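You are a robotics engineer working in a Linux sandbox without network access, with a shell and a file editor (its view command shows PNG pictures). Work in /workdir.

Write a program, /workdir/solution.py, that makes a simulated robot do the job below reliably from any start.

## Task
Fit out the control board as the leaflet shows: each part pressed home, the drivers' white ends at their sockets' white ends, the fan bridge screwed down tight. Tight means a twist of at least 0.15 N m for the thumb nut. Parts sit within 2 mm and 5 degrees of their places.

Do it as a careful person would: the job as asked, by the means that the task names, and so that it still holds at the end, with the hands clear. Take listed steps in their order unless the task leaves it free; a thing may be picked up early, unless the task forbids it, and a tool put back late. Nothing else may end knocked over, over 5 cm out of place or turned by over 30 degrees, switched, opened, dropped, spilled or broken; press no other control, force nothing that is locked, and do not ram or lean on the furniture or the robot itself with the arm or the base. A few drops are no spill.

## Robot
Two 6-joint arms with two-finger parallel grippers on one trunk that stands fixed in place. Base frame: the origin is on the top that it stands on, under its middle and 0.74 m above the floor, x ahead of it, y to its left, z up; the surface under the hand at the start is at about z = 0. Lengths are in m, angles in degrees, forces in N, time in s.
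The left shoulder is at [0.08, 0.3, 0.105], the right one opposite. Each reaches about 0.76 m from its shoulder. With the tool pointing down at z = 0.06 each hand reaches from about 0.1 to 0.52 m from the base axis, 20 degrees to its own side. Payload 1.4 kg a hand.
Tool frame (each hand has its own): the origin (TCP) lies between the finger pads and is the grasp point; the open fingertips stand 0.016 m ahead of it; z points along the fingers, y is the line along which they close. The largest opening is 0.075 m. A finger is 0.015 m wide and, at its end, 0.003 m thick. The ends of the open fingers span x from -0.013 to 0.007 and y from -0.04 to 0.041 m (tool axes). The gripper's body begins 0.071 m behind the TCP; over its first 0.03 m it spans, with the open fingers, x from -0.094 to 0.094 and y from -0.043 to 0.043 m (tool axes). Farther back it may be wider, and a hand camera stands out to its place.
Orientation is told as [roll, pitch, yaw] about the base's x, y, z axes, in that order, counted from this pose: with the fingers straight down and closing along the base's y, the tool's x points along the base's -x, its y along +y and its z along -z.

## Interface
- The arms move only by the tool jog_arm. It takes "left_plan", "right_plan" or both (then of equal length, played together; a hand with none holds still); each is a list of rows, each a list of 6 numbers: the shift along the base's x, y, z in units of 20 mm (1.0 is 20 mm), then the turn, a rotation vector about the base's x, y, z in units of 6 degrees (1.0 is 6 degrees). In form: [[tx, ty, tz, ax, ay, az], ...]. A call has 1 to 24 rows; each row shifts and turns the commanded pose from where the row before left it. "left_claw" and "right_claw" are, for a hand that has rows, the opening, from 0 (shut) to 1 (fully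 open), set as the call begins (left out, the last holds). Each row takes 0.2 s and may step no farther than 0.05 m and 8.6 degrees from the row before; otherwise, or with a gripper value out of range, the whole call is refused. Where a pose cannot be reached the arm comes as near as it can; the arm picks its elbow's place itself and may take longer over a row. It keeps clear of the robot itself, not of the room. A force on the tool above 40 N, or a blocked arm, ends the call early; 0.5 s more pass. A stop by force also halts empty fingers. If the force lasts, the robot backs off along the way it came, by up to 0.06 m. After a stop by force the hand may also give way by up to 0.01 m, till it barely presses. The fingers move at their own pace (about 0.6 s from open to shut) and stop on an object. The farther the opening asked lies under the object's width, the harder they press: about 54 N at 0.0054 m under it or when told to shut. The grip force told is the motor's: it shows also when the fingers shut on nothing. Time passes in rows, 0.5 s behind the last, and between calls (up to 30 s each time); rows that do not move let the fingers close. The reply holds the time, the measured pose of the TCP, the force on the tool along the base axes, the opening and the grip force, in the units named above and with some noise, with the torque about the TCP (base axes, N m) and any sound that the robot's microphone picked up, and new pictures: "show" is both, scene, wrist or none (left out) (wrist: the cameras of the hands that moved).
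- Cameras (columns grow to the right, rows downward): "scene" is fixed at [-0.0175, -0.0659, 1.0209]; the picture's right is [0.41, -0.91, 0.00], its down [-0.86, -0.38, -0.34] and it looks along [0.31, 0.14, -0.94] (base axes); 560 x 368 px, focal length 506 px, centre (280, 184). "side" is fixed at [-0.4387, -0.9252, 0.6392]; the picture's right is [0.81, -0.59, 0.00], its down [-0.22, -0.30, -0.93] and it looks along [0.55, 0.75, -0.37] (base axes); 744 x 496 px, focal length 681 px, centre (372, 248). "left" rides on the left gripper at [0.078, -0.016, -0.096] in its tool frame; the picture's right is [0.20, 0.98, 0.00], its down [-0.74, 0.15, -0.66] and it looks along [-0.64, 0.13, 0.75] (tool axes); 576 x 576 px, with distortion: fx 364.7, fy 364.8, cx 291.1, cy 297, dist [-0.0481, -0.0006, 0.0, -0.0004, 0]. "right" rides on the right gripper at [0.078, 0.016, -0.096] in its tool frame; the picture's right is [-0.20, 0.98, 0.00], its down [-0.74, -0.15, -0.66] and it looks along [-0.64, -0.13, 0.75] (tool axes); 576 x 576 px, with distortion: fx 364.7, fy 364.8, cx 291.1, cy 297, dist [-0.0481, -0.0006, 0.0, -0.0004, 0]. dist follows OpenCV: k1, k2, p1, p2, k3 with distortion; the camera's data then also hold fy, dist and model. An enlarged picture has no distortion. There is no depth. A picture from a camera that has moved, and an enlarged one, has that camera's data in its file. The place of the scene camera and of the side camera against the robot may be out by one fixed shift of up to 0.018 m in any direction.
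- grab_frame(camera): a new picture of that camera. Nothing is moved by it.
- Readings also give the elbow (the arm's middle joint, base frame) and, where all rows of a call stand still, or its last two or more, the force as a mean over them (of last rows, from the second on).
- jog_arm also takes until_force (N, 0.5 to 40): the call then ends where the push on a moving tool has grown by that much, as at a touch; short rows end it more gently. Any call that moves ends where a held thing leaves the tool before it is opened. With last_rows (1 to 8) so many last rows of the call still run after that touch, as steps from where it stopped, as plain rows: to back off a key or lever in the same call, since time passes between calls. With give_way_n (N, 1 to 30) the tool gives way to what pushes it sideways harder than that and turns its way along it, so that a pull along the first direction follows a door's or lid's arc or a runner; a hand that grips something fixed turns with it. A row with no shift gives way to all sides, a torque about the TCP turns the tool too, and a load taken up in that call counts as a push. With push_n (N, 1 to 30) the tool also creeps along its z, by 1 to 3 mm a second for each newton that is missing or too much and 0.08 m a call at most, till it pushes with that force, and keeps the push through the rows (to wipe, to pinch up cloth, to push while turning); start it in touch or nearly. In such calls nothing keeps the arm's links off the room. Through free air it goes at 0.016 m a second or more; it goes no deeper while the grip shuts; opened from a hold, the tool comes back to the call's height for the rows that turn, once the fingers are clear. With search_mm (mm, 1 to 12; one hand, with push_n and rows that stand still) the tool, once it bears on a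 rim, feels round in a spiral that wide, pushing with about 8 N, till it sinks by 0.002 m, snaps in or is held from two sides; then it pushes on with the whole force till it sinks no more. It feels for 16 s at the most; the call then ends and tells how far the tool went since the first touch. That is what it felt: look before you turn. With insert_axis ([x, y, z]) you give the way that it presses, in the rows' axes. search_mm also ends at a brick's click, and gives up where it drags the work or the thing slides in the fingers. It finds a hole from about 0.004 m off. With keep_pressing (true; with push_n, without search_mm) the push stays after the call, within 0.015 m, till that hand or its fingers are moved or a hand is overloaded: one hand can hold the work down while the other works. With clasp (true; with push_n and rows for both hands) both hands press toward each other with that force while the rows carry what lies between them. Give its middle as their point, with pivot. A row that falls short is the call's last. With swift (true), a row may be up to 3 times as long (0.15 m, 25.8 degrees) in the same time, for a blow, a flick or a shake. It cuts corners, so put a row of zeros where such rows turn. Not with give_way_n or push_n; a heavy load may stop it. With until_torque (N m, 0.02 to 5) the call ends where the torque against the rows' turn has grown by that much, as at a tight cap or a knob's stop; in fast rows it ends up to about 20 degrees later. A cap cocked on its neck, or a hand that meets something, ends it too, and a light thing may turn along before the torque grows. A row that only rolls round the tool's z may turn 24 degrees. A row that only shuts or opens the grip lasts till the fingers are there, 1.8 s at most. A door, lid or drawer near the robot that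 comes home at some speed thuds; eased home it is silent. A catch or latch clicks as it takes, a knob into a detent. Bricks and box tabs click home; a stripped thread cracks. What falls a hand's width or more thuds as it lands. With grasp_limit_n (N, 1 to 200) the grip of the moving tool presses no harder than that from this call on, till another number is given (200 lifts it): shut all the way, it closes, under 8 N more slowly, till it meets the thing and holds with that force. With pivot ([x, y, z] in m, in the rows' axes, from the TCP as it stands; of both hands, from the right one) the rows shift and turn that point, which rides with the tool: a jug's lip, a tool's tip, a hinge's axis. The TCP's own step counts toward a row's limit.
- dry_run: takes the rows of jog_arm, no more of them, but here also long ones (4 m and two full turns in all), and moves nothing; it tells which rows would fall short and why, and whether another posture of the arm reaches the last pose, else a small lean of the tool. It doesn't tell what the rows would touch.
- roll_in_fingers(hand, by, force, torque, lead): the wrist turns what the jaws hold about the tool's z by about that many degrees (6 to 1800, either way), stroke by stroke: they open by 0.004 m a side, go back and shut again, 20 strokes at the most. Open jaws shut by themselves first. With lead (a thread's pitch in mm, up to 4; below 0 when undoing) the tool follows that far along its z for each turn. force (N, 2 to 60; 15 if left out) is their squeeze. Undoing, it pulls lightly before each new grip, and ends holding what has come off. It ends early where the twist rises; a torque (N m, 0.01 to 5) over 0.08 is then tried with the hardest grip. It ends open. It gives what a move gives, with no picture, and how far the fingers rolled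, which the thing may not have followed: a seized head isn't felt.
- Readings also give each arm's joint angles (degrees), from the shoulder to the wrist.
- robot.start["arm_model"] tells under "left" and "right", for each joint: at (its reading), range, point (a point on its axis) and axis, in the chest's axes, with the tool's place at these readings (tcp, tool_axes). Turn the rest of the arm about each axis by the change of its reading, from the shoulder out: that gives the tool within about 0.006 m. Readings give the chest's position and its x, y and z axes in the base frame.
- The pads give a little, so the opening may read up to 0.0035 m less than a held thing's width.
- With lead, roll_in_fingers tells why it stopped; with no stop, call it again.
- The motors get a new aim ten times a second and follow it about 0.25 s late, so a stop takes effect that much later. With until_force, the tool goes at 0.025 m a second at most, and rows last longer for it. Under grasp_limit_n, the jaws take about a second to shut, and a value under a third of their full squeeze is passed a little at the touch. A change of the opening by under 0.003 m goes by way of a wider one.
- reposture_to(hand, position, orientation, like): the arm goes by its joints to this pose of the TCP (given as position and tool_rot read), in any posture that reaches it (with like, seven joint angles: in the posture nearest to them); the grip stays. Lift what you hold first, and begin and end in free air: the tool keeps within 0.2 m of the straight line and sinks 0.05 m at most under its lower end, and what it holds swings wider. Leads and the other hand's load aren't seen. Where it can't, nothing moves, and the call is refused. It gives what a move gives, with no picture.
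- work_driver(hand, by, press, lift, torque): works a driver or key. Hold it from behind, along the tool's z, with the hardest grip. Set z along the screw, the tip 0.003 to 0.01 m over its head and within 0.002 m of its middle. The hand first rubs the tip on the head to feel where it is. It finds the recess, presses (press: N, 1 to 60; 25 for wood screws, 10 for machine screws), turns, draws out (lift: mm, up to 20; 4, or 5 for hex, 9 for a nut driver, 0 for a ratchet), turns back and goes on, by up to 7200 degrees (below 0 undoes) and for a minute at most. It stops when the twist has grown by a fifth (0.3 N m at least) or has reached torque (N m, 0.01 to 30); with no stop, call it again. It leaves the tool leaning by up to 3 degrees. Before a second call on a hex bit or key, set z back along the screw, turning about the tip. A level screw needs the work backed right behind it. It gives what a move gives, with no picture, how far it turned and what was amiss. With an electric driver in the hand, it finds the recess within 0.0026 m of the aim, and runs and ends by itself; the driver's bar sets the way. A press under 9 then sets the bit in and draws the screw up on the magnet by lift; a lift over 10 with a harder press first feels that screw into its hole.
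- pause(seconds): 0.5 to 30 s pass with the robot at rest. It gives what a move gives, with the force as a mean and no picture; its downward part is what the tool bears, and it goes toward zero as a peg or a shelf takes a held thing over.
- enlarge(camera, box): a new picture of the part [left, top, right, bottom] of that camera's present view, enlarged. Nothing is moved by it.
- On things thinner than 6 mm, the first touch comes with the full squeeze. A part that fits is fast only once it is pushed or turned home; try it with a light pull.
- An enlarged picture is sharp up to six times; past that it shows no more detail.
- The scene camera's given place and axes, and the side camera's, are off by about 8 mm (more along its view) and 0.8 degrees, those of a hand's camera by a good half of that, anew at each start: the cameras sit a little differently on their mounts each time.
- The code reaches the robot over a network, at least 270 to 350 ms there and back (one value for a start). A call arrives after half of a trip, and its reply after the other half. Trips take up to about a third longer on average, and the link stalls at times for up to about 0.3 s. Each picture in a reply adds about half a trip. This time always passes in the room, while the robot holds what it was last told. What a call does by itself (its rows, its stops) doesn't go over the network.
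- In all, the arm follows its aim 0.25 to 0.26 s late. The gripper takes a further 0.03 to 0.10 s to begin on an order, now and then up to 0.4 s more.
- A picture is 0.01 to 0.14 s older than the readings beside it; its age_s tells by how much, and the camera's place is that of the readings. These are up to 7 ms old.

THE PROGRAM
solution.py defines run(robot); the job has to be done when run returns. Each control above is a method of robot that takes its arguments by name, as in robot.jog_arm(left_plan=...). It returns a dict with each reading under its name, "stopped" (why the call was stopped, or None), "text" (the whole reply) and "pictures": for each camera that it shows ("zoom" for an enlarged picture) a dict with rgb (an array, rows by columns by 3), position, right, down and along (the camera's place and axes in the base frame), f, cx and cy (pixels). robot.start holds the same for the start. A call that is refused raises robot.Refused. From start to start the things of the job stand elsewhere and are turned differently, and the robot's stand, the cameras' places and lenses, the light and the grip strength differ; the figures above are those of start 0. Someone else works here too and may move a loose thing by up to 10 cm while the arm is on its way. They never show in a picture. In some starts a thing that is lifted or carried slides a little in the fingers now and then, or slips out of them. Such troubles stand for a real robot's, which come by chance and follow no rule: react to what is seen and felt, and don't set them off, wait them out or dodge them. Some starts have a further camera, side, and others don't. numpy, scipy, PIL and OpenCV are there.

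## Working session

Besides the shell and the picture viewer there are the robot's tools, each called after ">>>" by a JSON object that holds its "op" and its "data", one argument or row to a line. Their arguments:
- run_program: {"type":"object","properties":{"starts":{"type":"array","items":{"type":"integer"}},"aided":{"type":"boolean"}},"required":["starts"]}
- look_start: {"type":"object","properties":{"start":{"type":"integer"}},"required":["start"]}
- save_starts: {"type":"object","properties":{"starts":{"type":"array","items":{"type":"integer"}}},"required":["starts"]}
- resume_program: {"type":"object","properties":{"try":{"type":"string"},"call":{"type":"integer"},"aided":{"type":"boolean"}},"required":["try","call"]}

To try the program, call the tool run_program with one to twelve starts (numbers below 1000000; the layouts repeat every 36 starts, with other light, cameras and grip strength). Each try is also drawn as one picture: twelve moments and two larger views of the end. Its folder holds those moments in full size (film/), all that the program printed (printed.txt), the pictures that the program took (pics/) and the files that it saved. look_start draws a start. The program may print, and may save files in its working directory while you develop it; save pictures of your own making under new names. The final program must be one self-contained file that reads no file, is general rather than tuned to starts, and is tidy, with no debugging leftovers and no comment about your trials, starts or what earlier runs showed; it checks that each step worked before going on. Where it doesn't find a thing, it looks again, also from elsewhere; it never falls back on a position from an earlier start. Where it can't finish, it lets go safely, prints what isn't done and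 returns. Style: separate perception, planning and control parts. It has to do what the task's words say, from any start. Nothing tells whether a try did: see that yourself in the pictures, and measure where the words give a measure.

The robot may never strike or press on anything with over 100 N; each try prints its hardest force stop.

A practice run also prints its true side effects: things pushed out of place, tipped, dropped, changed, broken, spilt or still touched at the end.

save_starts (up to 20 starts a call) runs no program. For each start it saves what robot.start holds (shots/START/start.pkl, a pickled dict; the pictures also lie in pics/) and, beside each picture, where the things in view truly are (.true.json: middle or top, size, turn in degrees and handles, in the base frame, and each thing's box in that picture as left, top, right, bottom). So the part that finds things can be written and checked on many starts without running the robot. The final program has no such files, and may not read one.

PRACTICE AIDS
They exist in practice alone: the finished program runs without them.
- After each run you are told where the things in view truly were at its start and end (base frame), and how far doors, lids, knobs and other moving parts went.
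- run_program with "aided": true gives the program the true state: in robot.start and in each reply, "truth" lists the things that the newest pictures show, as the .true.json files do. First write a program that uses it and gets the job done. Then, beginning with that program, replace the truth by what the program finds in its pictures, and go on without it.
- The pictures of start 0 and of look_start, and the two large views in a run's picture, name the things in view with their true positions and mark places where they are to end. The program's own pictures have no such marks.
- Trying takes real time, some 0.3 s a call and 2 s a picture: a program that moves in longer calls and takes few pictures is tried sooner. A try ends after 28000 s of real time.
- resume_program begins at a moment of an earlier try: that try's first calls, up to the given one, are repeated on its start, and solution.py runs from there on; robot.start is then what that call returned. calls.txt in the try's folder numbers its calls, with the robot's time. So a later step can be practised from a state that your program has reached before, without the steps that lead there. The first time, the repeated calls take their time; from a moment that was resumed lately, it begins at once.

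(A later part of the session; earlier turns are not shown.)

```bash
cd /workdir && cat src/70_eyes.py
```

```text
# ======================================================================================
# Looking: taking the hands' cameras to where they see what is needed
# ======================================================================================

class Eyes:
    """Keeps the knowledge of the arms and of the bench up to date."""

    def __init__(self, trunk):
        self.trunk, self.bench = trunk, trunk.bench
        self.calibration = Calibration([arm.model for arm in trunk.arms])

    # The arms and the board

    def calibrate(self):
        for arm in self.trunk.arms:
            view = arm.view()
            view.camera = arm.model.mount
            fit = fit_gripper(view, round(arm.gap))
            if fit.support > 0.3:
                self.calibration.add_mount(arm.model, fit)
        for arm in self.trunk.arms:
            seen, tried = 0, []
            while seen < 9 and len(tried) < 18:
                with suppress(Setback):
                    seen += self.sight_board(arm, seen, tried)
            if seen < 5:
                raise Setback("the board was not found")

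    def sight_board(self, arm, seen, tried):
        """Looks at the board from where that teaches most; tells whether it was seen."""
        calibration, model = self.calibration, arm.model
        tried.append(arm.q + 360)
        ahead = pose((350, 70 * (0, 0, 1, -1)[len(tried) % 4], BOARD_HEIGHT))
        expected = ahead if calibration.board is None else calibration.board
        distances = (340,) if seen == 0 else (260, 340) if seen < 3 else (190, 260, 340)
        tools, sights = arm.reach.viewpoints(expected[:3, 3], distances, self.trunk.boxes(arm), 40 if seen < 3 else 20)
        options = [(q, sight) for q, sight in zip(model.rough_joints(tools), sights) if np.abs(q - tried).max(1).min() > 15]

        def worth(option):
            q, sight = option
            far = np.abs(q - arm.q).max()
            if seen == 0:
                return -200 * sight[2] - 0.2 * far
            return np.linalg.slogdet(calibration.doubt(model, q))[1] - (far / (25 * seen + 10)) ** 2

        if not options:
            return False
        tried[-1] = max(options[::len(options) // 250 + 1], key=worth)[0]
        self.trunk.travel(arm, tried[-1])
        doubt = 99 if calibration.board is None else 2.5 * np.sqrt(np.trace(calibration.doubt(model, arm.q)[:3, :3]))
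        view = arm.view(expected[:3, 3], 115 + 1.5 * doubt)
        fit = find_board(view, expected, doubt, arm.blockers())
        if fit:
            calibration.add_board(model, arm.q, arm.play, view.camera, fit)
            self.bench.fixtures[BOARD] = calibration.board
        return fit is not None

    # The whole bench

    def survey(self, near=None, kinds=(*SMALL_KINDS, BRIDGE)):
        """Looks over the bench, round a point first if one is given, till no part of these kinds is missing."""
        visited = []
        for sweep in range(3):
            interest = np.float32(WORK_AREA)
            if near is not None:
                interest *= 0.03 + np.exp(-0.5 * np.sum((CELLS - near[:2]) ** 2, axis=2) / 80 ** 2)
            charts = []
            for _ in range(14):
                with suppress(Setback):
                    arm = self.look_from_afar(interest, visited)
                    charts.append(Chart(arm.view(), self.robot_blockers(arm)))
                    interest[grown(charts[-1].shown, -14)] = 0
                    self.find_large_things(charts)
                    self.find_small_parts(arm, charts[-1], thorough=near is not None or sweep > 0)
                    self.bench.terrain.take(charts, self.bench.outlines())
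                unseen = np.sum((interest > 0) & ~self.bench.terrain.paper) / WORK_AREA.sum()
                if not any(map(self.bench.missing, kinds)) and (near is not None or sweep or unseen < 0.1):
                    return
                if unseen < 0.015:
                    break

    def robot_blockers(self, arm):
        boxes = [box for each in self.trunk.arms for box in each.reach.limb_boxes(each.q, 32)[:1]] + self.trunk.body[:2]
        return arm.blockers() + box_blockers(boxes)

    def look_from_afar(self, interest, visited):
        """Takes a camera to where it sees most of what is of interest, not from where it has been."""
        busy = [arm for arm in self.trunk.arms if not self.trunk.is_parked(arm)][-1:] or self.trunk.arms[:1]
        dense = cv2.GaussianBlur(interest[::5, ::5], (0, 0), 6, borderType=cv2.BORDER_CONSTANT)
        dense *= np.where(CELLS[::5, ::5, 1] * busy[0].reach.side > -30, 1.0, 0.2) * (interest[::5, ::5] > 0)
        target = np.r_[CELLS[::5, ::5][np.unravel_index(dense.argmax(), dense.shape)], 0]
        wanted = interest[::10, ::10] > 0
        points, weights = at_level(0)[::10, ::10][wanted], interest[::10, ::10][wanted]
        interest[grown(hull_of(target[None]), 20)] = 0
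        arm = self.trunk.nearest(target)[0]
        tools, _ = arm.reach.viewpoints(np.minimum(target, (470, 999, 0)), (220, 250, 285, 320), self.trunk.boxes(arm), 14)
        if not len(tools):
            raise Setback("no place to look from")
        tools = tools[::len(tools) // 300 + 1]
        lens = {**arm.lens, "f": 0.93 * arm.lens["f"]}
        view = View(lens, arm.model.mount)
        clear, worth = clear_pixels(view, [(gripper_shape(FULL_OPENING), np.eye(4))]), []
        clear = cv2.erode(np.uint8(clear), np.ones((5, 5)), borderValue=0) > 0
        joints = arm.model.rough_joints(tools)
        for tool, q in zip(tools, joints):
            view.camera = tool @ arm.model.mount
            again = sum(np.linalg.norm(view.camera[:3, 3] - eye) < 60 for eye in visited)
            worth.append((weights @ in_sight(view, clear, points) + 1e-3) / (1 + again) / (1 + np.abs(q - arm.q).max() / 400))
        visited.append((tools[np.argmax(worth)] @ arm.model.mount)[:3, 3])
        self.trunk.travel(arm, joints[np.argmax(worth)], FULL_OPENING)
        return arm

    def find_large_things(self, charts):
        for shape, material in ((PAD, "pink"), (STAND, "metal")):
            if shape not in self.bench.fixtures and (fit := find_flat(charts, shape, material)):
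                self.bench.fixtures[shape] = pose((*fit.pose[:2, 3], 0), rot(EZ * heading_of(fit.pose)))
        if self.bench.missing(BRIDGE) and (fit := find_flat(charts, BRIDGE.shape, BRIDGE.colour)):
            self.bench.add(Part(BRIDGE, fit.pose, np.linalg.inv(fit.information)))

    def find_small_parts(self, arm, chart, thorough):
        """Takes an enlarged picture of each spot in a chart that may be a missing part."""
        bench, tried = self.bench, []
        for kind in SMALL_KINDS:
            alike = [BOARD] if kind is PLUG and not thorough else [s for s in BOARD.solids if s.material in ("green", "brass")]
            while bench.missing(kind):
                known = [part.corners for part in bench.parts] + [apply(bench.board, each.corners) for each in alike]
                seeds = [seed for seed in chart.seeds(kind, known) if all(np.linalg.norm(seed - other) > 7 for other in tried)]
                if not seeds:
                    break
                tried.append(seeds[0])
                view = arm.view(seeds[0], 36)
                middle = sample(view.rgb, view.pixels(seeds[0] + np.mgrid[-9:10, -9:10, :1].T[0]))
                kinds = [k for k in SMALL_KINDS if k is kind or kind.colour and k.colour and likeness(middle, k.colour).mean() > 0.08]
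                sightings = identify([(view, arm.blockers() + bench.blockers(seeds[0]))], kinds, seeds[0])
                sightings = [each for each in sightings if all(np.linalg.norm(each.part.middle - p.middle) > 9 for p in bench.parts)]
                if sightings and sightings[0].support > 0.55 and sightings[0].evidence > 45:
                    bench.ground(sightings[0].part)
                    bench.add(sightings[0].part)

    # One part

    def close_views(self, part):
        """Enlarged views (view, blockers) of a part from near by, each from another side."""
        centre, size = part.middle, part.kind.shape.reach
        for arm in self.trunk.nearest(centre):
            boxes = self.trunk.boxes(arm, [part]) + [box_between(pose(centre * (1, 1, 0)), (-size, -size, 0), (size, size, centre[2] + 20))]
            tools, sights = arm.reach.viewpoints(centre, (170, 200, 235, 280) if size < 40 else (220, 260, 300), boxes, 12)
            joints = arm.model.rough_joints(tools)
            cost = (np.degrees(np.arccos(-sights[:, 2])) / 12 - 2.7) ** 2 + np.linalg.norm(tools[:, :3, 3] - centre, axis=1) / 70
            for _ in range(min(len(tools), 4)):
                k = np.argmin(cost + np.abs(joints - arm.q).max(1) / 40)
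                cost = cost + 12 * np.maximum(sights @ sights[k] - 0.55, 0)
                with suppress(Setback):
                    self.trunk.travel(arm, joints[k], FULL_OPENING)
                    yield arm.view(centre, size + 16), arm.blockers() + self.bench.blockers(centre, [part])

    def inspect(self, part):
        """Makes sure of a loose part's pose; if it is gone, it is forgotten and looked for."""
        views, best = [], None
        for sight in itertools.islice(self.close_views(part), 4):
            views.append(sight)
            if len(part.kind.rests) > 1:
                sightings = identify(views, [part.kind], part.middle)
            else:
                start = track(sight[0], part.kind, part.pose, belief(5, 5), sight[1], 14).pose
                sightings = [fit_in_views(views[::-1], part.kind, start)]
            best = sightings[0] if sightings[0].support > 0.5 else None
            if best is None:
                views = []
                if sightings[0].support < 0.25:
                    break
                continue
            shift, turn = np.linalg.norm(offset_from(part.kind, best.part.pose, part.pose).reshape(2, 3), axis=1)
            if lead_of(sightings) > 30 and (len(views) > 1 or shift < 8 and turn < 10):
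                break
        if best is None:
            self.lose(part, part.middle)
            raise Setback(f"the {part.kind.name} is not where it was")
        part.pose, part.covariance = best.part.pose, best.part.covariance
        self.bench.ground(part)
        self.bench.terrain.take([], [part.corners])

    def lose(self, part, near):
        self.bench.parts.remove(part)
        self.bench.last_seen[part.kind] = near

    def refit(self, arm, part):
        """Brings a part's pose up to date from where the arm stands; tells whether it was seen."""
        view = arm.view(part.middle, part.kind.shape.reach + 12)
        prior = np.linalg.inv(loosened(part.covariance, 1.2, 0.7))
        fit = track(view, part.kind, part.pose, prior, arm.blockers() + self.bench.blockers(part.middle, [part]))
        if fit.support > 0.5:
            part.pose, part.covariance = fit.pose, np.linalg.inv(fit.information)
        return fit.support > 0.5

    def measure_load(self, arm, view=None):
        """Finds how the load sits in the fingers; tells whether it was seen."""
        kind, fresh = arm.load.kind, view is None
        view = copy(arm.view(apply(arm.carried, kind.shape.centre), kind.shape.reach + 8) if fresh else view)
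        view.camera, hand = arm.model.mount, [(gripper_shape(round(arm.gap)), np.eye(4))]
        loose = belief((1.5, 2, 1.2), (1.5, 4, 3))
        fit = track(view, kind, arm.held, loose, hand, 6)
        if not fresh and np.all(np.abs(difference(fit.pose, arm.held)) < (0.8, 0.5, 0.8, 1.5, 2.5, 1.5)):
            fit = fit_shape(view, kind.shape, fit.pose, belief((0.5, 0.2, 0.5), (0.5, 1.5, 0.5)), 1.0, hand, expected=arm.held)
        if fit.support > 0.4:
            arm.held = fit.pose
        return fit.support > 0.4

    def register(self, arm, point, radius):
        """Trims the arm's pose by a view of the board round a point, and measures any load in it; gives the view."""
        view = arm.view(point, radius)
        if arm.load and not self.measure_load(arm, view):
            raise Setback(f"the {arm.load.kind.name} can't be made out in the fingers")
        blockers = arm.blockers() + self.bench.blockers(point, [arm.load, BOARD])
        fit = fit_shape(view, BOARD, self.bench.board, belief(1.5, 0.3), 3.0, blockers)
        if fit.support < 0.6:
            fit = max(fit, fit_shape(view, BOARD, self.bench.board, belief(3, 0.5), 7.0, blockers), key=lambda each: each.evidence)
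        if fit.support < 0.45:
            raise Setback("the board can't be made out")
        arm.trim = self.bench.board @ inv(fit.pose) @ arm.trim
        view.camera = arm.tool @ arm.model.mount
        return view

    def check_seat(self, arm, part, seat):
        """Sees how a part sits in its place: its offset (shift, turn), or None if it isn't there."""
        kind = part.kind
        view = self.register(arm, seat[:3, 3], kind.shape.reach + 25)
        blockers = arm.blockers() + self.bench.blockers(seat[:3, 3], [part])
        fits = [fit_shape(view, kind.shape, shifted(seat, EZ * share * kind.pins), belief((0.5, 0.5, 3), 3), 2.5, blockers)
                for share in (0, 0.4, 0.8)]
        fit = max(fits, key=lambda each: each.evidence)
        if fit.support < 0.5:
            return None
        part.pose, part.covariance = fit.pose, np.linalg.inv(fit.information)
        return offset_from(kind, fit.pose, seat)
```

```bash
cd /workdir && cat src/74_hands.py src/80_job.py
```

```text
# ======================================================================================
# Handling: taking parts, setting them down and putting them home
# ======================================================================================

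PUSHES = (10, 16, 22, 27, 31)
NUT_PITCH, NUT_TORQUE = 0.8, 0.25


def clear_height(tool, part):
    """How far a tool at a part has to rise for its fingertips to be well over it."""
    return part.corners[:, 2].max() - apply(tool, [(-6, 0, 16), (6, 0, 16)])[:, 2].min() + 16


class Hands:
    """The steps of the work; each one checks its outcome and raises a Setback if that is amiss."""

    def __init__(self, eyes):
        self.eyes, self.trunk, self.bench = eyes, eyes.trunk, eyes.bench

    def costs(self, arm, tools, opening, without=()):
        return arm.reach.costs(tools, arm.reach.hand(opening), self.trunk.boxes(arm, without))

    # Taking and setting down

    def reach_round(self, part, move):
        """Brings the open fingers round a part."""
        arm, opening, part.pose = self.trunk.arms[move.arm], move.width + move.spare, move.source
        goal = part.pose @ move.grasp
        way_up = unit(EZ - goal[:3, 1] * goal[2, 1])
        height = clear_height(goal, part)
        self.trunk.travel(arm, arm.joints_for(shifted(goal, way_up * height)), opening)
        if not self.eyes.refit(arm, part):
            raise Setback(f"the {part.kind.name} is no longer where it was")
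        seen = part.pose
        self.bench.ground(part)
        arm.trim = part.pose @ inv(seen) @ arm.trim
        planned, goal = goal, part.pose @ move.grasp
        if np.any(np.array(pose_gap(goal, planned)) > 4) and np.isinf(self.costs(arm, shifted(goal, 2 * EZ)[None], opening, [part])):
            raise Setback(f"the {part.kind.name} has shifted")
        fine = min(move.spare / 12, 0.8)
        over = shifted(goal, way_up * (height - 11))
        arm.glide(over)
        arm.settle(over, (2.5 * fine, 2.5 * fine, 3, 1.5, 1.5, 2), rounds=2)
        ready = arm.raised(goal, 3.0)
        arm.glide(ready, 0.15)
        arm.settle(ready, (fine, fine, 1.8, 1.2, 1.2, 1.5), rounds=3)
        tips_low = apply(goal, [(-6.3, 0, 15.5), (6.2, 0, 15)])[:, 2].min() < part.corners[:, 2].min() + 1.8
        arm.lower(goal[2, 3] - 1.2 * tips_low)
        return arm

    def pick(self, part, move):
        arm = self.reach_round(part, move)
        for _ in range(2):
            with suppress(Setback):
                arm.relax(0.0)
                break
        if not move.width - 4.5 < arm.gap < move.width + 2:
            arm.relax(move.width + move.spare)
            raise Setback(f"the {part.kind.name} was not gripped")
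        arm.load, arm.held, arm.gripped = part, inv(arm.tool) @ part.pose, arm.gap
        arm.rise(EZ * 32)
        if not self.eyes.measure_load(arm):
            raise Setback(f"the {part.kind.name} can't be made out in the fingers")
        return arm

    def let_go(self, arm, spare):
        """Opens the fingers and draws them up and away."""
        part, part.pose = arm.load, arm.carried
        part.covariance = np.linalg.inv(belief(2, 3))
        arm.load = None
        arm.relax(arm.gap + 1 + spare)
        arm.rise(EZ * clear_height(arm.tool, part))

    def set_down(self, arm, target=None):
        """Sets the load down at the target, or else wherever it can rest."""
        part = arm.load
        spots = free_spots(self.trunk.boxes(arm), self.bench.terrain, arm.tool[:3, 3], part.kind.shape.reach)
        targets = [resting_pose(part.kind, spot, up, heading) for up in part.kind.rests for spot in spots for heading in range(0, 360, 20)]
        targets = np.array([part.pose] + targets + ([] if target is None else [target]))
        costs = self.costs(arm, pose(2.5 * EZ) @ targets @ inv(arm.held), arm.gap + RELEASE_OPENING)
        costs[0] = min(costs[0] + 12, 99)
        if target is not None:
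            costs[:-1] += 10 + 10 * np.linalg.norm(targets[:-1, 2, :3] - target[2, :3], axis=1)
        target = targets[costs.argmin()]
        self.trunk.travel(arm, arm.joints_for(shifted(target @ inv(arm.held), EZ * 26)))
        self.eyes.measure_load(arm)
        goal = target @ inv(arm.held)
        ready = arm.raised(goal, 5.0)
        arm.glide(ready, 0.2)
        arm.settle(ready, (3, 3, 2.5, 0.8, 0.8, 3), rounds=3)
        arm.lower(goal[2, 3] - 1.5)
        self.let_go(arm, 8)
        self.bench.ground(part)

    # Putting home

    def line_up(self, arm, seat):
        """Brings the load's pins, or its holes, just over their place."""
        kind = arm.load.kind
        entry = shifted(seat, EZ * kind.pins)
        turn = min(1.2, 25 / kind.shape.reach)
        for attempt in range(7):
            self.eyes.register(arm, entry[:3, 3], kind.shape.reach + 22)
            goal = arm.raised(entry @ inv(arm.held), 3.5)
            tip = apply(arm.held, EZ * kind.shape.lo[:, 2].min())
            tolerance = np.array([0.3, 0.3, 1.2, 2 * turn / 1.5, 2 * turn / 1.5, turn]) * (1.4 + 0.3 * max(attempt - 2, 0))
            if arm.settle(goal, tolerance, tip, rounds=0):
                return
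            if pose_gap(arm.tool, goal)[0] > 4:
                arm.glide(shifted(goal, EZ * 1.5), 0.15)
            arm.settle(goal, tolerance / 1.4, tip)
        raise Setback(f"the {kind.name} could not be lined up")

    def insert(self, arm, seat):
        """Puts the load into its place as far as the hand can follow; tells whether it snapped home."""
        part, kind = arm.load, arm.load.kind
        seats, heights = like_poses(kind, seat), np.arange(0, kind.pins - 1.4, 0.75)
        costs = np.array([self.costs(arm, pose(EZ * (height + 1)) @ seats @ inv(arm.held), arm.gap + 2) + height for height in heights])
        if np.isinf(costs.min()):
            raise Setback(f"the {kind.name} sits badly in the fingers")
        seat = seats[costs.min(0).argmin()]
        floor = heights[np.isfinite(costs[:, costs.min(0).argmin()])][0]
        self.trunk.travel(arm, arm.joints_for(shifted(seat @ inv(arm.held), EZ * (kind.pins + 16))))
        for _ in range(4):
            self.line_up(arm, seat)
            snapped = (self.slip_on if kind in (BRIDGE, NUT) else self.push_in)(arm, seat, floor)
            if snapped is not None:
                arm.relax()
                return snapped
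            arm.rise(EZ * 9, 0.15)
        raise Setback(f"the {kind.name} would not go in")

    def push_in(self, arm, seat, floor):
        """Pushes the load in, no lower than the floor; None if it missed, else whether it snapped home."""
        kind = arm.load.kind
        arm.lower(arm.tool[2, 3] - (arm.carried[2, 3] - seat[2, 3]) + max(kind.pins - 3, floor))
        for force in PUSHES:
            if floor and arm.carried[2, 3] - seat[2, 3] < floor + 0.3:
                break
            if arm.push(force, arm.carried[:3, 3]):
                return True
            if force == PUSHES[0] and arm.carried[2, 3] - seat[2, 3] > kind.pins - 2.5:
                self.eyes.register(arm, seat[:3, 3], kind.shape.reach + 22)
                if arm.carried[2, 3] - seat[2, 3] > kind.pins - 0.9:
                    return None
        return False

    def slip_on(self, arm, seat, floor):
        """Lowers the load over its studs; None if it missed."""
        kind = arm.load.kind
        arm.lower(arm.tool[2, 3] - (arm.carried[2, 3] - seat[2, 3]) + kind.pins - 4.5)
        self.eyes.register(arm, seat[:3, 3], kind.shape.reach + 22)
        ends = apply(arm.carried, [(x, 0, 0) for x in (POST_X if kind is BRIDGE else [0])])
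        if ends[:, 2].max() - seat[2, 3] > kind.pins - 0.9:
            return None
        if kind is BRIDGE:
            arm.glide(seat @ inv(arm.held), 0.1)
            arm.push(4, arm.carried[:3, 3])
        return False

    def hover(self, part, seat):
        """Brings shut fingertips over a part that stands in its place; gives the arm and the tool's pose on the part."""
        top = apply(seat, EZ * part.kind.shape.hi[:, 2].max())
        turns = np.array(list(itertools.product(range(0, 360, 15), (-15, 0, 15))))
        rotations = [seat[:3, :3] @ rot(EZ * heading) @ rot(EY * lean) @ DOWN for heading, lean in turns]
        tools = np.array([pose(top, R) @ pose((0.8, 0, -16)) for R in rotations])
        liking = np.abs(turns[:, 1]) / 5 + np.cos(np.radians(turns[:, 0])) ** 2
        costs = np.array([self.costs(arm, tools, 0.0, [part]) + liking + 2 * self.trunk.is_parked(arm) for arm in self.trunk.arms])
        side, k = np.unravel_index(costs.argmin(), costs.shape)
        if np.isinf(costs[side, k]):
            raise Setback(f"the {part.kind.name} can't be reached from above")
        arm = self.trunk.arms[side]
        self.trunk.travel(arm, arm.joints_for(shifted(tools[k], EZ * (part.kind.pins + 22))), 0.0)
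        return arm, tools[k]

    def press(self, arm, part, tool):
        """Presses a part home with the fingertips."""
        tip = np.array([-0.8, 0, 16])
        goal = shifted(tool, apply(part.pose, EZ * part.kind.shape.hi[:, 2].max()) - apply(tool, tip))
        ready = arm.raised(goal, 4.0)
        arm.glide(ready, 0.2)
        arm.settle(ready, (0.8, 0.8, 2, 3, 3, 5), tip, rounds=3)
        arm.lower(goal[2, 3] - 1.5)
        snapped = any(arm.push(force, apply(arm.tool, tip)) for force in PUSHES)
        arm.relax()
        arm.rise(EZ * 26)
        return snapped

    # After a setback

    def back_off(self, arm):
        if arm.load and abs(arm.gap - arm.gripped) > 3.5:
            self.eyes.lose(arm.load, arm.carried[:3, 3])
            arm.load = None
        for _ in range(2):
            with suppress(Setback):
                arm.relax()
                if arm.tool[2, 3] < 85:
                    arm.rise(EZ * 35, 0.2)
                break

    def recover(self):
        """Gets both hands empty and into free air."""
        for arm in self.trunk.arms:
            if not self.trunk.is_parked(arm) or arm.load:
                self.back_off(arm)
            for _ in range(4):
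                if arm.load:
                    try:
                        self.set_down(arm)
                    except Setback:
                        self.back_off(arm)


# ======================================================================================
# The job
# ======================================================================================

def stands_in(part, seat):
    """Whether a part has entered its place."""
    offset = offset_from(part.kind, part.pose, seat)
    return np.hypot(*offset[:2]) < 2.5 and offset[2] < part.kind.pins + 0.5 and np.linalg.norm(offset[3:5]) < 14


def is_seated(offset):
    return offset is not None and np.linalg.norm(offset[:3]) < 1.5 and np.linalg.norm(offset[3:5]) < 4


class Job:
    def __init__(self, robot):
        self.bench = Bench()
        self.trunk = Trunk(robot, self.bench)
        self.eyes = Eyes(self.trunk)
        self.hands = Hands(self.eyes)
        self.undone = [name for step in STEPS for name, _, _ in step]

    def carry_out(self):
        """Does the leaflet's steps in their order, up to one that can't be done."""
        self.eyes.calibrate()
        self.eyes.survey()
        for step in STEPS:
            for name, kind, place in 2 * step:
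                if name in self.undone and self.fit(name, kind, self.bench.board @ pose(place)):
                    self.undone.remove(name)
            if any(name in self.undone for name, _, _ in step):
                return

    def fit(self, name, kind, seat):
        """Brings a part of this kind home, move by move; tells whether that worked."""
        part = None
        for _ in range(12):
            try:
                while self.bench.last_seen:
                    lost, near = self.bench.last_seen.popitem()
                    self.eyes.survey(near, [lost])
                if not self.bench.loose(kind):
                    self.eyes.survey(seat[:3, 3], [kind])
                if not self.bench.loose(kind):
                    print(f"{name}: no {kind.name} was found")
                    return False
                if part not in self.bench.loose(kind):
                    part = min(self.bench.loose(kind), key=lambda each: not stands_in(each, seat) and (
                        300 * each.setbacks + np.linalg.norm(each.middle - seat[:3, 3])))
                if self.advance(part, seat):
                    part.home = True
                    return True
            except Setback as setback:
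                print(f"{name}: {setback}; trying again")
                self.hands.recover()
                if part is not None:
                    part.setbacks, part = part.setbacks + 1, None
        return False

    def advance(self, part, seat):
        """Makes the next move of a part; tells whether it is home now."""
        self.eyes.inspect(part)
        if stands_in(part, seat) and part.kind is not BRIDGE:
            return self.press_home(part, seat)
        others = [other for other in self.bench.loose() if other is not part]
        target = bounding_boxes(part.kind.shape, seat)
        hindering = [other for other in others if box_gaps(other.corners[None], np.zeros(len(other.corners)), target, 9).min() < 4]
        move = None if hindering else self.plan(part, lambda planner: planner.toward(part.pose, seat))
        if move is None:
            self.make_room(hindering or others, part, seat)
            return False
        arm = self.hands.pick(part, move)
        if not move.final:
            self.hands.set_down(arm, move.target)
            return False
        snapped = self.hands.insert(arm, seat)
        if part.kind is NUT:
            return self.screw_down(arm, part, seat)
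        self.hands.let_go(arm, RELEASE_OPENING)
        offset = self.eyes.check_seat(arm, part, seat)
        if is_seated(offset) and (snapped or part.kind is BRIDGE):
            return True
        if offset is None or part.kind is BRIDGE or not stands_in(part, seat):
            raise Setback(f"the {part.kind.name} does not sit in its place")
        return self.press_home(part, seat)

    def plan(self, part, wanted):
        """The move that a planner gives for a part, with the fingers opened less if there is no other way."""
        boxes = [self.trunk.boxes(arm, [part]) for arm in self.trunk.arms]
        spots = free_spots(boxes[0], self.bench.terrain, part.middle, part.kind.shape.reach)
        for spare in (SPARE_OPENING, RELEASE_OPENING):
            move = wanted(MovePlanner([arm.reach for arm in self.trunk.arms], part.kind, boxes, spots, spare))
            if move is not None:
                return move
        return None

    def make_room(self, others, part, seat):
        """Sets aside the loose part that lies nearest to a part or to its place."""
        def distance(other):
            return min(np.linalg.norm(other.middle - point) for point in (part.middle, seat[:3, 3])) - other.kind.shape.reach

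        for other in sorted(others, key=distance):
            if distance(other) < 45 + part.kind.shape.reach:
                self.eyes.inspect(other)
                move = self.plan(other, lambda planner: planner.aside(other.pose))
                if move is not None:
                    return self.hands.set_down(self.hands.pick(other, move), move.target)
        raise Setback(f"there is no way to take the {part.kind.name}")

    def press_home(self, part, seat):
        arm, tool = self.hands.hover(part, seat)
        offset = self.eyes.check_seat(arm, part, seat)
        for _ in range(2):
            if offset is None or not stands_in(part, seat):
                break
            self.hands.press(arm, part, tool)
            offset = self.eyes.check_seat(arm, part, seat)
            if is_seated(offset):
                return True
        raise Setback(f"the {part.kind.name} did not go home")


def run(robot):
    job = Job(robot)
    try:
        job.carry_out()
    except Setback as setback:
        print(f"Stopped: {setback}")
    finally:
        job.hands.recover()
        for arm in job.trunk.arms:
            with suppress(Setback):
                job.trunk.park(arm)
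        print("Not done: " + ", ".join(job.undone) if job.undone else "The board is fitted out.")
```

```bash
cd /workdir; cat dev/hooks.py dev/env.py dev/build.sh dev/e3.py dev/truth.py
```

```text
# ---- development hooks ----
import pickle, time, sys, traceback, functools, collections
np.set_printoptions(precision=2, suppress=True, linewidth=200)
_logf = open('log.pkl', 'wb')
def log(tag, **k):
    pickle.dump((tag, k), _logf); _logf.flush()
def pack(view):
    return dict(png=cv2.imencode('.jpg', np.uint8(np.clip(view.rgb, 0, 255)), [cv2.IMWRITE_JPEG_QUALITY, 96, cv2.IMWRITE_JPEG_SAMPLING_FACTOR, cv2.IMWRITE_JPEG_SAMPLING_FACTOR_444])[1], f=view.f, cx=view.centre[0] + .5, cy=view.centre[1] + .5, camera=view.camera.copy())
G = collections.namedtuple('G', '')  # placeholder
class State: spy = None; job = None; depth = 0; shots = 0
class Spy:
    def __init__(s, robot):
        s.r = robot; s.start = robot.start; s.Refused = robot.Refused; s.n = 0; s.t0 = time.time(); s.clock = 0; s.last = robot.start; State.spy = s
    def __getattr__(s, name):
        if name.startswith('__'): raise AttributeError(name)
        def call(**k):
            s.n += 1
            r = getattr(s.r, name)(**k); s.clock = r.get('clock') or s.clock
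            if 'left_position' in r: s.last = r
            extra = [l for l in r.get('text', '').split('\n') if l and not l.startswith(('left_', 'right_', 'chest', 'clock', 'left joints', 'right joints', 'stops so far')) and 'times; it has' not in l]
            if extra: dbg('[%s]' % name, ' | '.join(extra)[:500])
            log('call', n=s.n, name=name, args=k, reply={a: b for a, b in r.items() if a not in ('pictures', 'text')})
            return r
        return call
_out = open('debug.txt', 'w', buffering=1)
_print = print
def dbg(*a): _print('%4d %4.0f' % (State.spy.n, State.spy.clock) if State.spy else '', ' ' * State.depth, *a, file=_out)
def print(*a): dbg('PRINT', *a); (_print(*a) if State.depth == 0 else None)
KINDS_ALL = [*SMALL_KINDS, BRIDGE]
NAMES = {id(k.shape): k.name for k in KINDS_ALL}; NAMES[id(BOARD)] = 'board'; NAMES[id(PAD)] = 'pad'; NAMES[id(STAND)] = 'stand'
for _g in range(-2, 80): NAMES[id(gripper_shape(_g))] = _g
SHAPES = {k.name: k.shape for k in KINDS_ALL} | {'board': BOARD, 'pad': PAD, 'stand': STAND}
def pb(blockers): return [(NAMES[id(s)], w) for s, w in blockers if id(s) in NAMES]
def show(v):
    if isinstance(v, Part): return '%s@%s up%s' % (v.kind.name, np.round(v.middle), np.round(v.pose[2, :3], 1))
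    if isinstance(v, Arm): return v.side
    if isinstance(v, Kind): return v.name
    if isinstance(v, Move):
        lean = lambda T: round(float(np.degrees(np.arccos(np.clip(-(T @ v.grasp)[2, 2], -1, 1))) * np.sign((T @ v.grasp)[2, 0] + 1e-9)))
        return 'Move(%.1f %s w%.0f+%.0f lean %d>%d %s up%s org%s)' % (v.cost, 'LR'[v.arm], v.width, v.spare, lean(v.source), lean(v.target), 'final' if v.final else np.round(v.target[:2, 3]), np.round(v.target[2, :3]), np.round(inv(v.grasp)[:3, 3], 1))
    if isinstance(v, np.ndarray): return str(np.round(v[:3, 3], 1)) if v.shape == (4, 4) else str(np.round(v, 2)) if v.size < 8 else ''
    if isinstance(v, (tuple, list)): return '(' + ' '.join(show(x) for x in v[:3]) + ')'
    if isinstance(v, (float, np.floating)): return '%.2f' % v
    return str(v) if isinstance(v, (str, int, bool, np.bool_, type(None))) else ''
def trace(cls, name, after=None, enter=False):
    f = getattr(cls, name)
    @functools.wraps(f)
    def g(self, *a, **k):
        head = name + ' ' + ' '.join(show(x) for x in a)
        if enter: dbg('>', head)
        State.depth += 1; t = time.process_time()
        try: r = f(self, *a, **k)
        except Setback as e:
            State.depth -= 1
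            if not getattr(e, 'told', 0): e.told = 1; dbg('SETBACK in', head, ':', e)
            raise
        State.depth -= 1; t = time.process_time() - t
        extra = after(self, r, *a, **k) if after else ''
        if extra is not None and not (enter and r is None and not extra): dbg(name if enter else head, '->', show(r), extra, '(cpu %.0f)' % t if t > 4 and not enter else '')
        return r
    setattr(cls, name, g)
def keep(tag, view, shape, where, blockers, **k):
    State.shots += 1
    log('fit', n=State.shots, call=State.spy.n, caller=tag, view=pack(view), pose=where, blockers=pb(blockers), shape=NAMES.get(id(shape)), **k); return '#%d' % State.shots
_track, _identify, _fit_shape, _Chart = track, identify, fit_shape, Chart
def track(view, kind, expected, prior, blockers, *a):
    fit = _track(view, kind, expected, prior, blockers, *a); c = sys._getframe(1).f_code.co_name
    dbg(c, keep(c, view, kind.shape, fit.pose, blockers, start=expected, prior=prior), np.round(difference(fit.pose, expected), 1), 'sup %.2f' % fit.support); return fit
def identify(views, kinds, centre, *a):
    r = _identify(views, kinds, centre, *a)
    if r:
        p = r[0].part; dbg('identify', keep('identify', views[-1][0], p.kind.shape, p.pose, views[-1][1], centre=centre, kinds=[k.name for k in kinds], nviews=len(views)), show(p), 'ev %.0f lead %.0f sup %.2f low %.1f' % (r[0].evidence, lead_of(r), r[0].support, p.corners[:, 2].min()))
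    return r
def fit_shape(view, shape, start, prior, reach=1.5, blockers=(), **k):
    fit = _fit_shape(view, shape, start, prior, reach, blockers, **k); f = sys._getframe(1); c = f.f_code.co_name
    if c == 'register':
        p = f.f_locals['point']; dbg('board', keep(c, view, shape, fit.pose, blockers, start=start), np.round(apply(fit.pose @ inv(start), p) - p, 1), 'sup %.2f' % fit.support)
    if c == '<listcomp>' and f.f_back.f_code.co_name == 'check_seat' or c == 'check_seat':
        State.seat = getattr(State, 'seat', []) + [(fit, view, shape, blockers)]
        if len(State.seat) == 3:
            fit_, v, s, b = max(State.seat, key=lambda o: o[0].evidence); State.seat = []; dbg('seat', keep('seat', v, s, fit_.pose, b), 'sup %.2f' % fit_.support)
    return fit
class Chart(_Chart):
    def __init__(s, view, blockers):
        _Chart.__init__(s, view, blockers); dbg('chart', keep('chart', view, PAD, np.eye(4), blockers), np.round(view.camera[:3, 3]))
def _force(arm): return 'F%s gap %.1f' % (np.array(State.spy.last[arm.side + '_contact_force']), arm.gap)
def _rel(arm): return ('part-seat %s ' % np.round(offset_from(arm.load.kind, arm.carried, State.seatpose), 1) if arm.load and getattr(State, 'seatpose', None) is not None and np.linalg.norm(arm.carried[:3, 3] - State.seatpose[:3, 3]) < 25 else 'z %.1f ' % arm.tool[2, 3]) + _force(arm)
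def snapshot(job):
    b = job.bench; t = b.terrain
    return dict(n=State.spy.n, fixtures={NAMES[id(s)]: w for s, w in b.fixtures.items()}, parts=[(p.kind.name, p.pose, p.covariance, p.home) for p in b.parts], terrain=np.packbits([t.free, t.shown, t.paper]),
                arms=[dict(errors=a.model.errors, q=a.q, aim=a.aim, play=a.play, lead=a.lead, in_step=a.in_step, gap=a.gap) for a in job.trunk.arms], undone=list(job.undone))
def restore(job, d):
    b = job.bench; K = {k.name: k for k in KINDS_ALL}
    b.fixtures = {SHAPES[n]: w for n, w in d['fixtures'].items()}; b.parts = [Part(K[n], w, c, h) for n, w, c, h in d['parts']]
    b.terrain.free, b.terrain.shown, b.terrain.paper = np.unpackbits(d['terrain'])[:3 * NOWHERE.size].reshape(3, *NOWHERE.shape) > 0; b.terrain.update()
    for a, s in zip(job.trunk.arms, d['arms']):
        a.model.adopt(s['errors']); a.q, a.aim, a.play, a.lead, a.in_step, a.gap = (s[k] for k in ('q', 'aim', 'play', 'lead', 'in_step', 'gap'))
    job.undone = list(d['undone'])
_advance = Job.advance
def advance(self, part, seat):
    State.seatpose = seat; log('state', **snapshot(self)); return _advance(self, part, seat)
Job.advance = advance
def _surveyed(self, r, *a):
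    if State.job: log('state', **snapshot(State.job))
    return 'missing %s fixtures %s' % ([k.name for k in KINDS_ALL if self.bench.missing(k)], [NAMES[id(s)] for s in self.bench.fixtures])
trace(Eyes, 'calibrate'); trace(Eyes, 'survey', _surveyed, True); trace(Eyes, 'check_seat')
trace(Trunk, 'move', lambda *a, **k: None); trace(Arm, 'jog', lambda *a, **k: None)
trace(Arm, 'lower', lambda s, r, *a: _rel(s)); trace(Arm, 'push', lambda s, r, *a: _rel(s))
trace(Hands, 'pick', lambda s, r, *a: _force(r), True); trace(Hands, 'reach_round', lambda s, r, p, m: 'err %s' % np.round(difference(r.tool, p.pose @ m.grasp), 1))
trace(Hands, 'set_down', None, True); trace(Hands, 'insert', None, True); trace(Hands, 'line_up', lambda s, r, arm, seat: _rel(arm)); trace(Hands, 'press', None, True); trace(Hands, 'recover', None, True)
trace(Job, 'plan'); trace(Job, 'make_room', None, True); trace(Job, 'advance', None, True); trace(Job, 'fit', None, True)
_init = Job.__init__
def __init__(self, robot): _init(self, robot); State.job = self
Job.__init__ = __init__
def start_number(): return int(os.getcwd().split('start')[-1].split('_')[0])
_run = run
def run(robot):
    try: _run(Spy(robot))
    except Exception: dbg(traceback.format_exc()); raise
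    finally: dbg('END wall %.0f cpu %.0f' % (time.time() - State.spy.t0, time.process_time()))
import sys,pickle,time,glob
sys.path.insert(0,'/workdir/dev')
for f in sorted(glob.glob('/workdir/src/*.py')): exec(compile(open(f).read(),f,'exec'))
from util import pics
from types import SimpleNamespace as NS
np.set_printoptions(precision=2,suppress=True,linewidth=170)
def unpack(p):
    return View(dict(rgb=cv2.imdecode(p['png'],1),f=p['f'],cx=p['cx'],cy=p['cy']),p['camera'])
def logof(run):
    f=open(f'/workdir/runs/{run}/log.pkl','rb'); out=[]
    try:
        while True: out.append(pickle.load(f))
    except (EOFError,pickle.UnpicklingError): pass
    return out[0] if len(out)==1 and isinstance(out[0],list) else out
def bgr(view): return np.clip(view.rgb[...,::-1],0,255).astype(np.uint8).copy()
def draw(view,shape,T,im=None,col=(0,255,255),blockers=()):
    im=bgr(view) if im is None else im
    o=Outline(view,shape,T,3,blockers)
    for p in o.pixels: im[int(round(p[1])),int(round(p[0]))]=col
    return im
def tile(ims,c,out,sc=1):
    h=max(i.shape[0] for i in ims); w=max(i.shape[1] for i in ims); r=(len(ims)+c-1)//c
    m=np.zeros((r*h,c*w,3),np.uint8)
    for k,i in enumerate(ims): m[k//c*h:k//c*h+i.shape[0],k%c*w:k%c*w+i.shape[1]]=i
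    cv2.imwrite(out,cv2.resize(m,None,fx=sc,fy=sc,interpolation=cv2.INTER_AREA))
import json
def picfile(f):
    p=json.load(open(f[:-4]+'.json')); p['rgb']=cv2.imread(f)[...,::-1].copy()
    for k in('position','right','down','along'): p[k]=np.array(p[k])
    return p
def scatter(series,xr,yr,size=(300,230),xstep=1,ystep=0.5,title=''):
    im=np.full((size[1],size[0],3),255,np.uint8)
    X=lambda x:int((x-xr[0])/(xr[1]-xr[0])*(size[0]-1)); Y=lambda y:int((yr[1]-y)/(yr[1]-yr[0])*(size[1]-1))
    for x in np.arange(np.ceil(xr[0]/xstep)*xstep,xr[1],xstep): cv2.line(im,(X(x),0),(X(x),size[1]),(210,210,210) if abs(x)>1e-9 else (90,90,90))
    for y in np.arange(np.ceil(yr[0]/ystep)*ystep,yr[1],ystep): cv2.line(im,(0,Y(y)),(size[0],Y(y)),(210,210,210) if abs(y)>1e-9 else (90,90,90))
    for pts,col in series:
        for x,y in pts:
            if np.isfinite(x+y): cv2.circle(im,(X(x),Y(y)),2,col,-1)
    cv2.putText(im,title,(3,12),0,0.45,(0,0,0)); cv2.rectangle(im,(0,0),(size[0]-1,size[1]-1),(0,0,0))
    return im
#!/bin/bash
# build.sh [dev files...]: sources, then any development additions
cd /workdir; cat src/*.py "$@" > solution.py; python3 -m py_compile solution.py && wc -l solution.py
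def carry_out(self):
    self.eyes.calibrate(); self.eyes.survey()
    for p in self.bench.parts: dbg(show(p))
Job.carry_out = carry_out
import json,glob,numpy as np
def things(s):
    out=[]
    for f in glob.glob(f'/workdir/shots/{s}/pics/*.true.json'):
        for t in json.load(open(f))['things']:
            if not any(o['name']==t['name'] and o['centre']==t['centre'] for o in out): out.append(t)
    return out
if __name__=='__main__':
    import collections
    allt=collections.defaultdict(list)
    for s in range(36):
        T=things(s)
        c=collections.Counter(t['name'] for t in T)
        print(s, sum(c[k] for k in ['stepper driver','terminal plug','blade fuse','plug-in relay','thumb nut','fan bridge']), [(t['name'][:9],t['centre'],t['yaw'],t['tilt'],t['foot_top_z']) for t in T if t['name'] in ('stepper driver','terminal plug','plug-in relay','thumb nut','fan bridge','blade fuse') and (t['tilt'] not in ((0,) if t['name']!='blade fuse' else (87,)) or t['foot_top_z'][0]>0.001 and t['name']!='stepper driver')])
        for t in T: allt[t['name']].append(t['centre']+[t['yaw'],t['tilt']])
    for k,v in allt.items():
        v=np.array(v); print(k,len(v),v.min(0),v.max(0))
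    im=np.full((800,1400,3),255,np.uint8)
    import cv2
    col={'stepper driver':(255,0,0),'terminal plug':(0,160,0),'blade fuse':(0,0,255),'plug-in relay':(0,200,255),'thumb nut':(100,100,100),'fan bridge':(0,100,255),'parts stand':(0,0,0),'antistatic pad':(255,0,255)}
    P=lambda x,y:(int(700-y*1300),int(780-x*1300))
    for k in col:
        for v in allt[k]:
            cv2.circle(im,P(*v[:2]),5,col[k],-1)
            if k=='fan bridge':
                d=np.array([np.cos(np.radians(v[3])),np.sin(np.radians(v[3]))])*0.086
                cv2.line(im,P(*(np.array(v[:2])+d)),P(*(np.array(v[:2])-d)),col[k],1)
    for x in np.arange(0,0.61,0.1): cv2.line(im,P(x,-.5),P(x,.5),(200,200,200)); cv2.putText(im,f'{x:.1f}',P(x,.52),0,.5,(0,0,0))
    for y in np.arange(-.5,0.51,0.1): cv2.line(im,P(0,y),P(.6,y),(200,200,200)); cv2.putText(im,f'{y:.1f}',P(0,y),0,.5,(0,0,0))
    cv2.circle(im,P(.06,.3),20,(0,0,0));cv2.circle(im,P(.06,-.3),20,(0,0,0))
    cv2.imwrite('/workdir/tmp/a.png',im)
```

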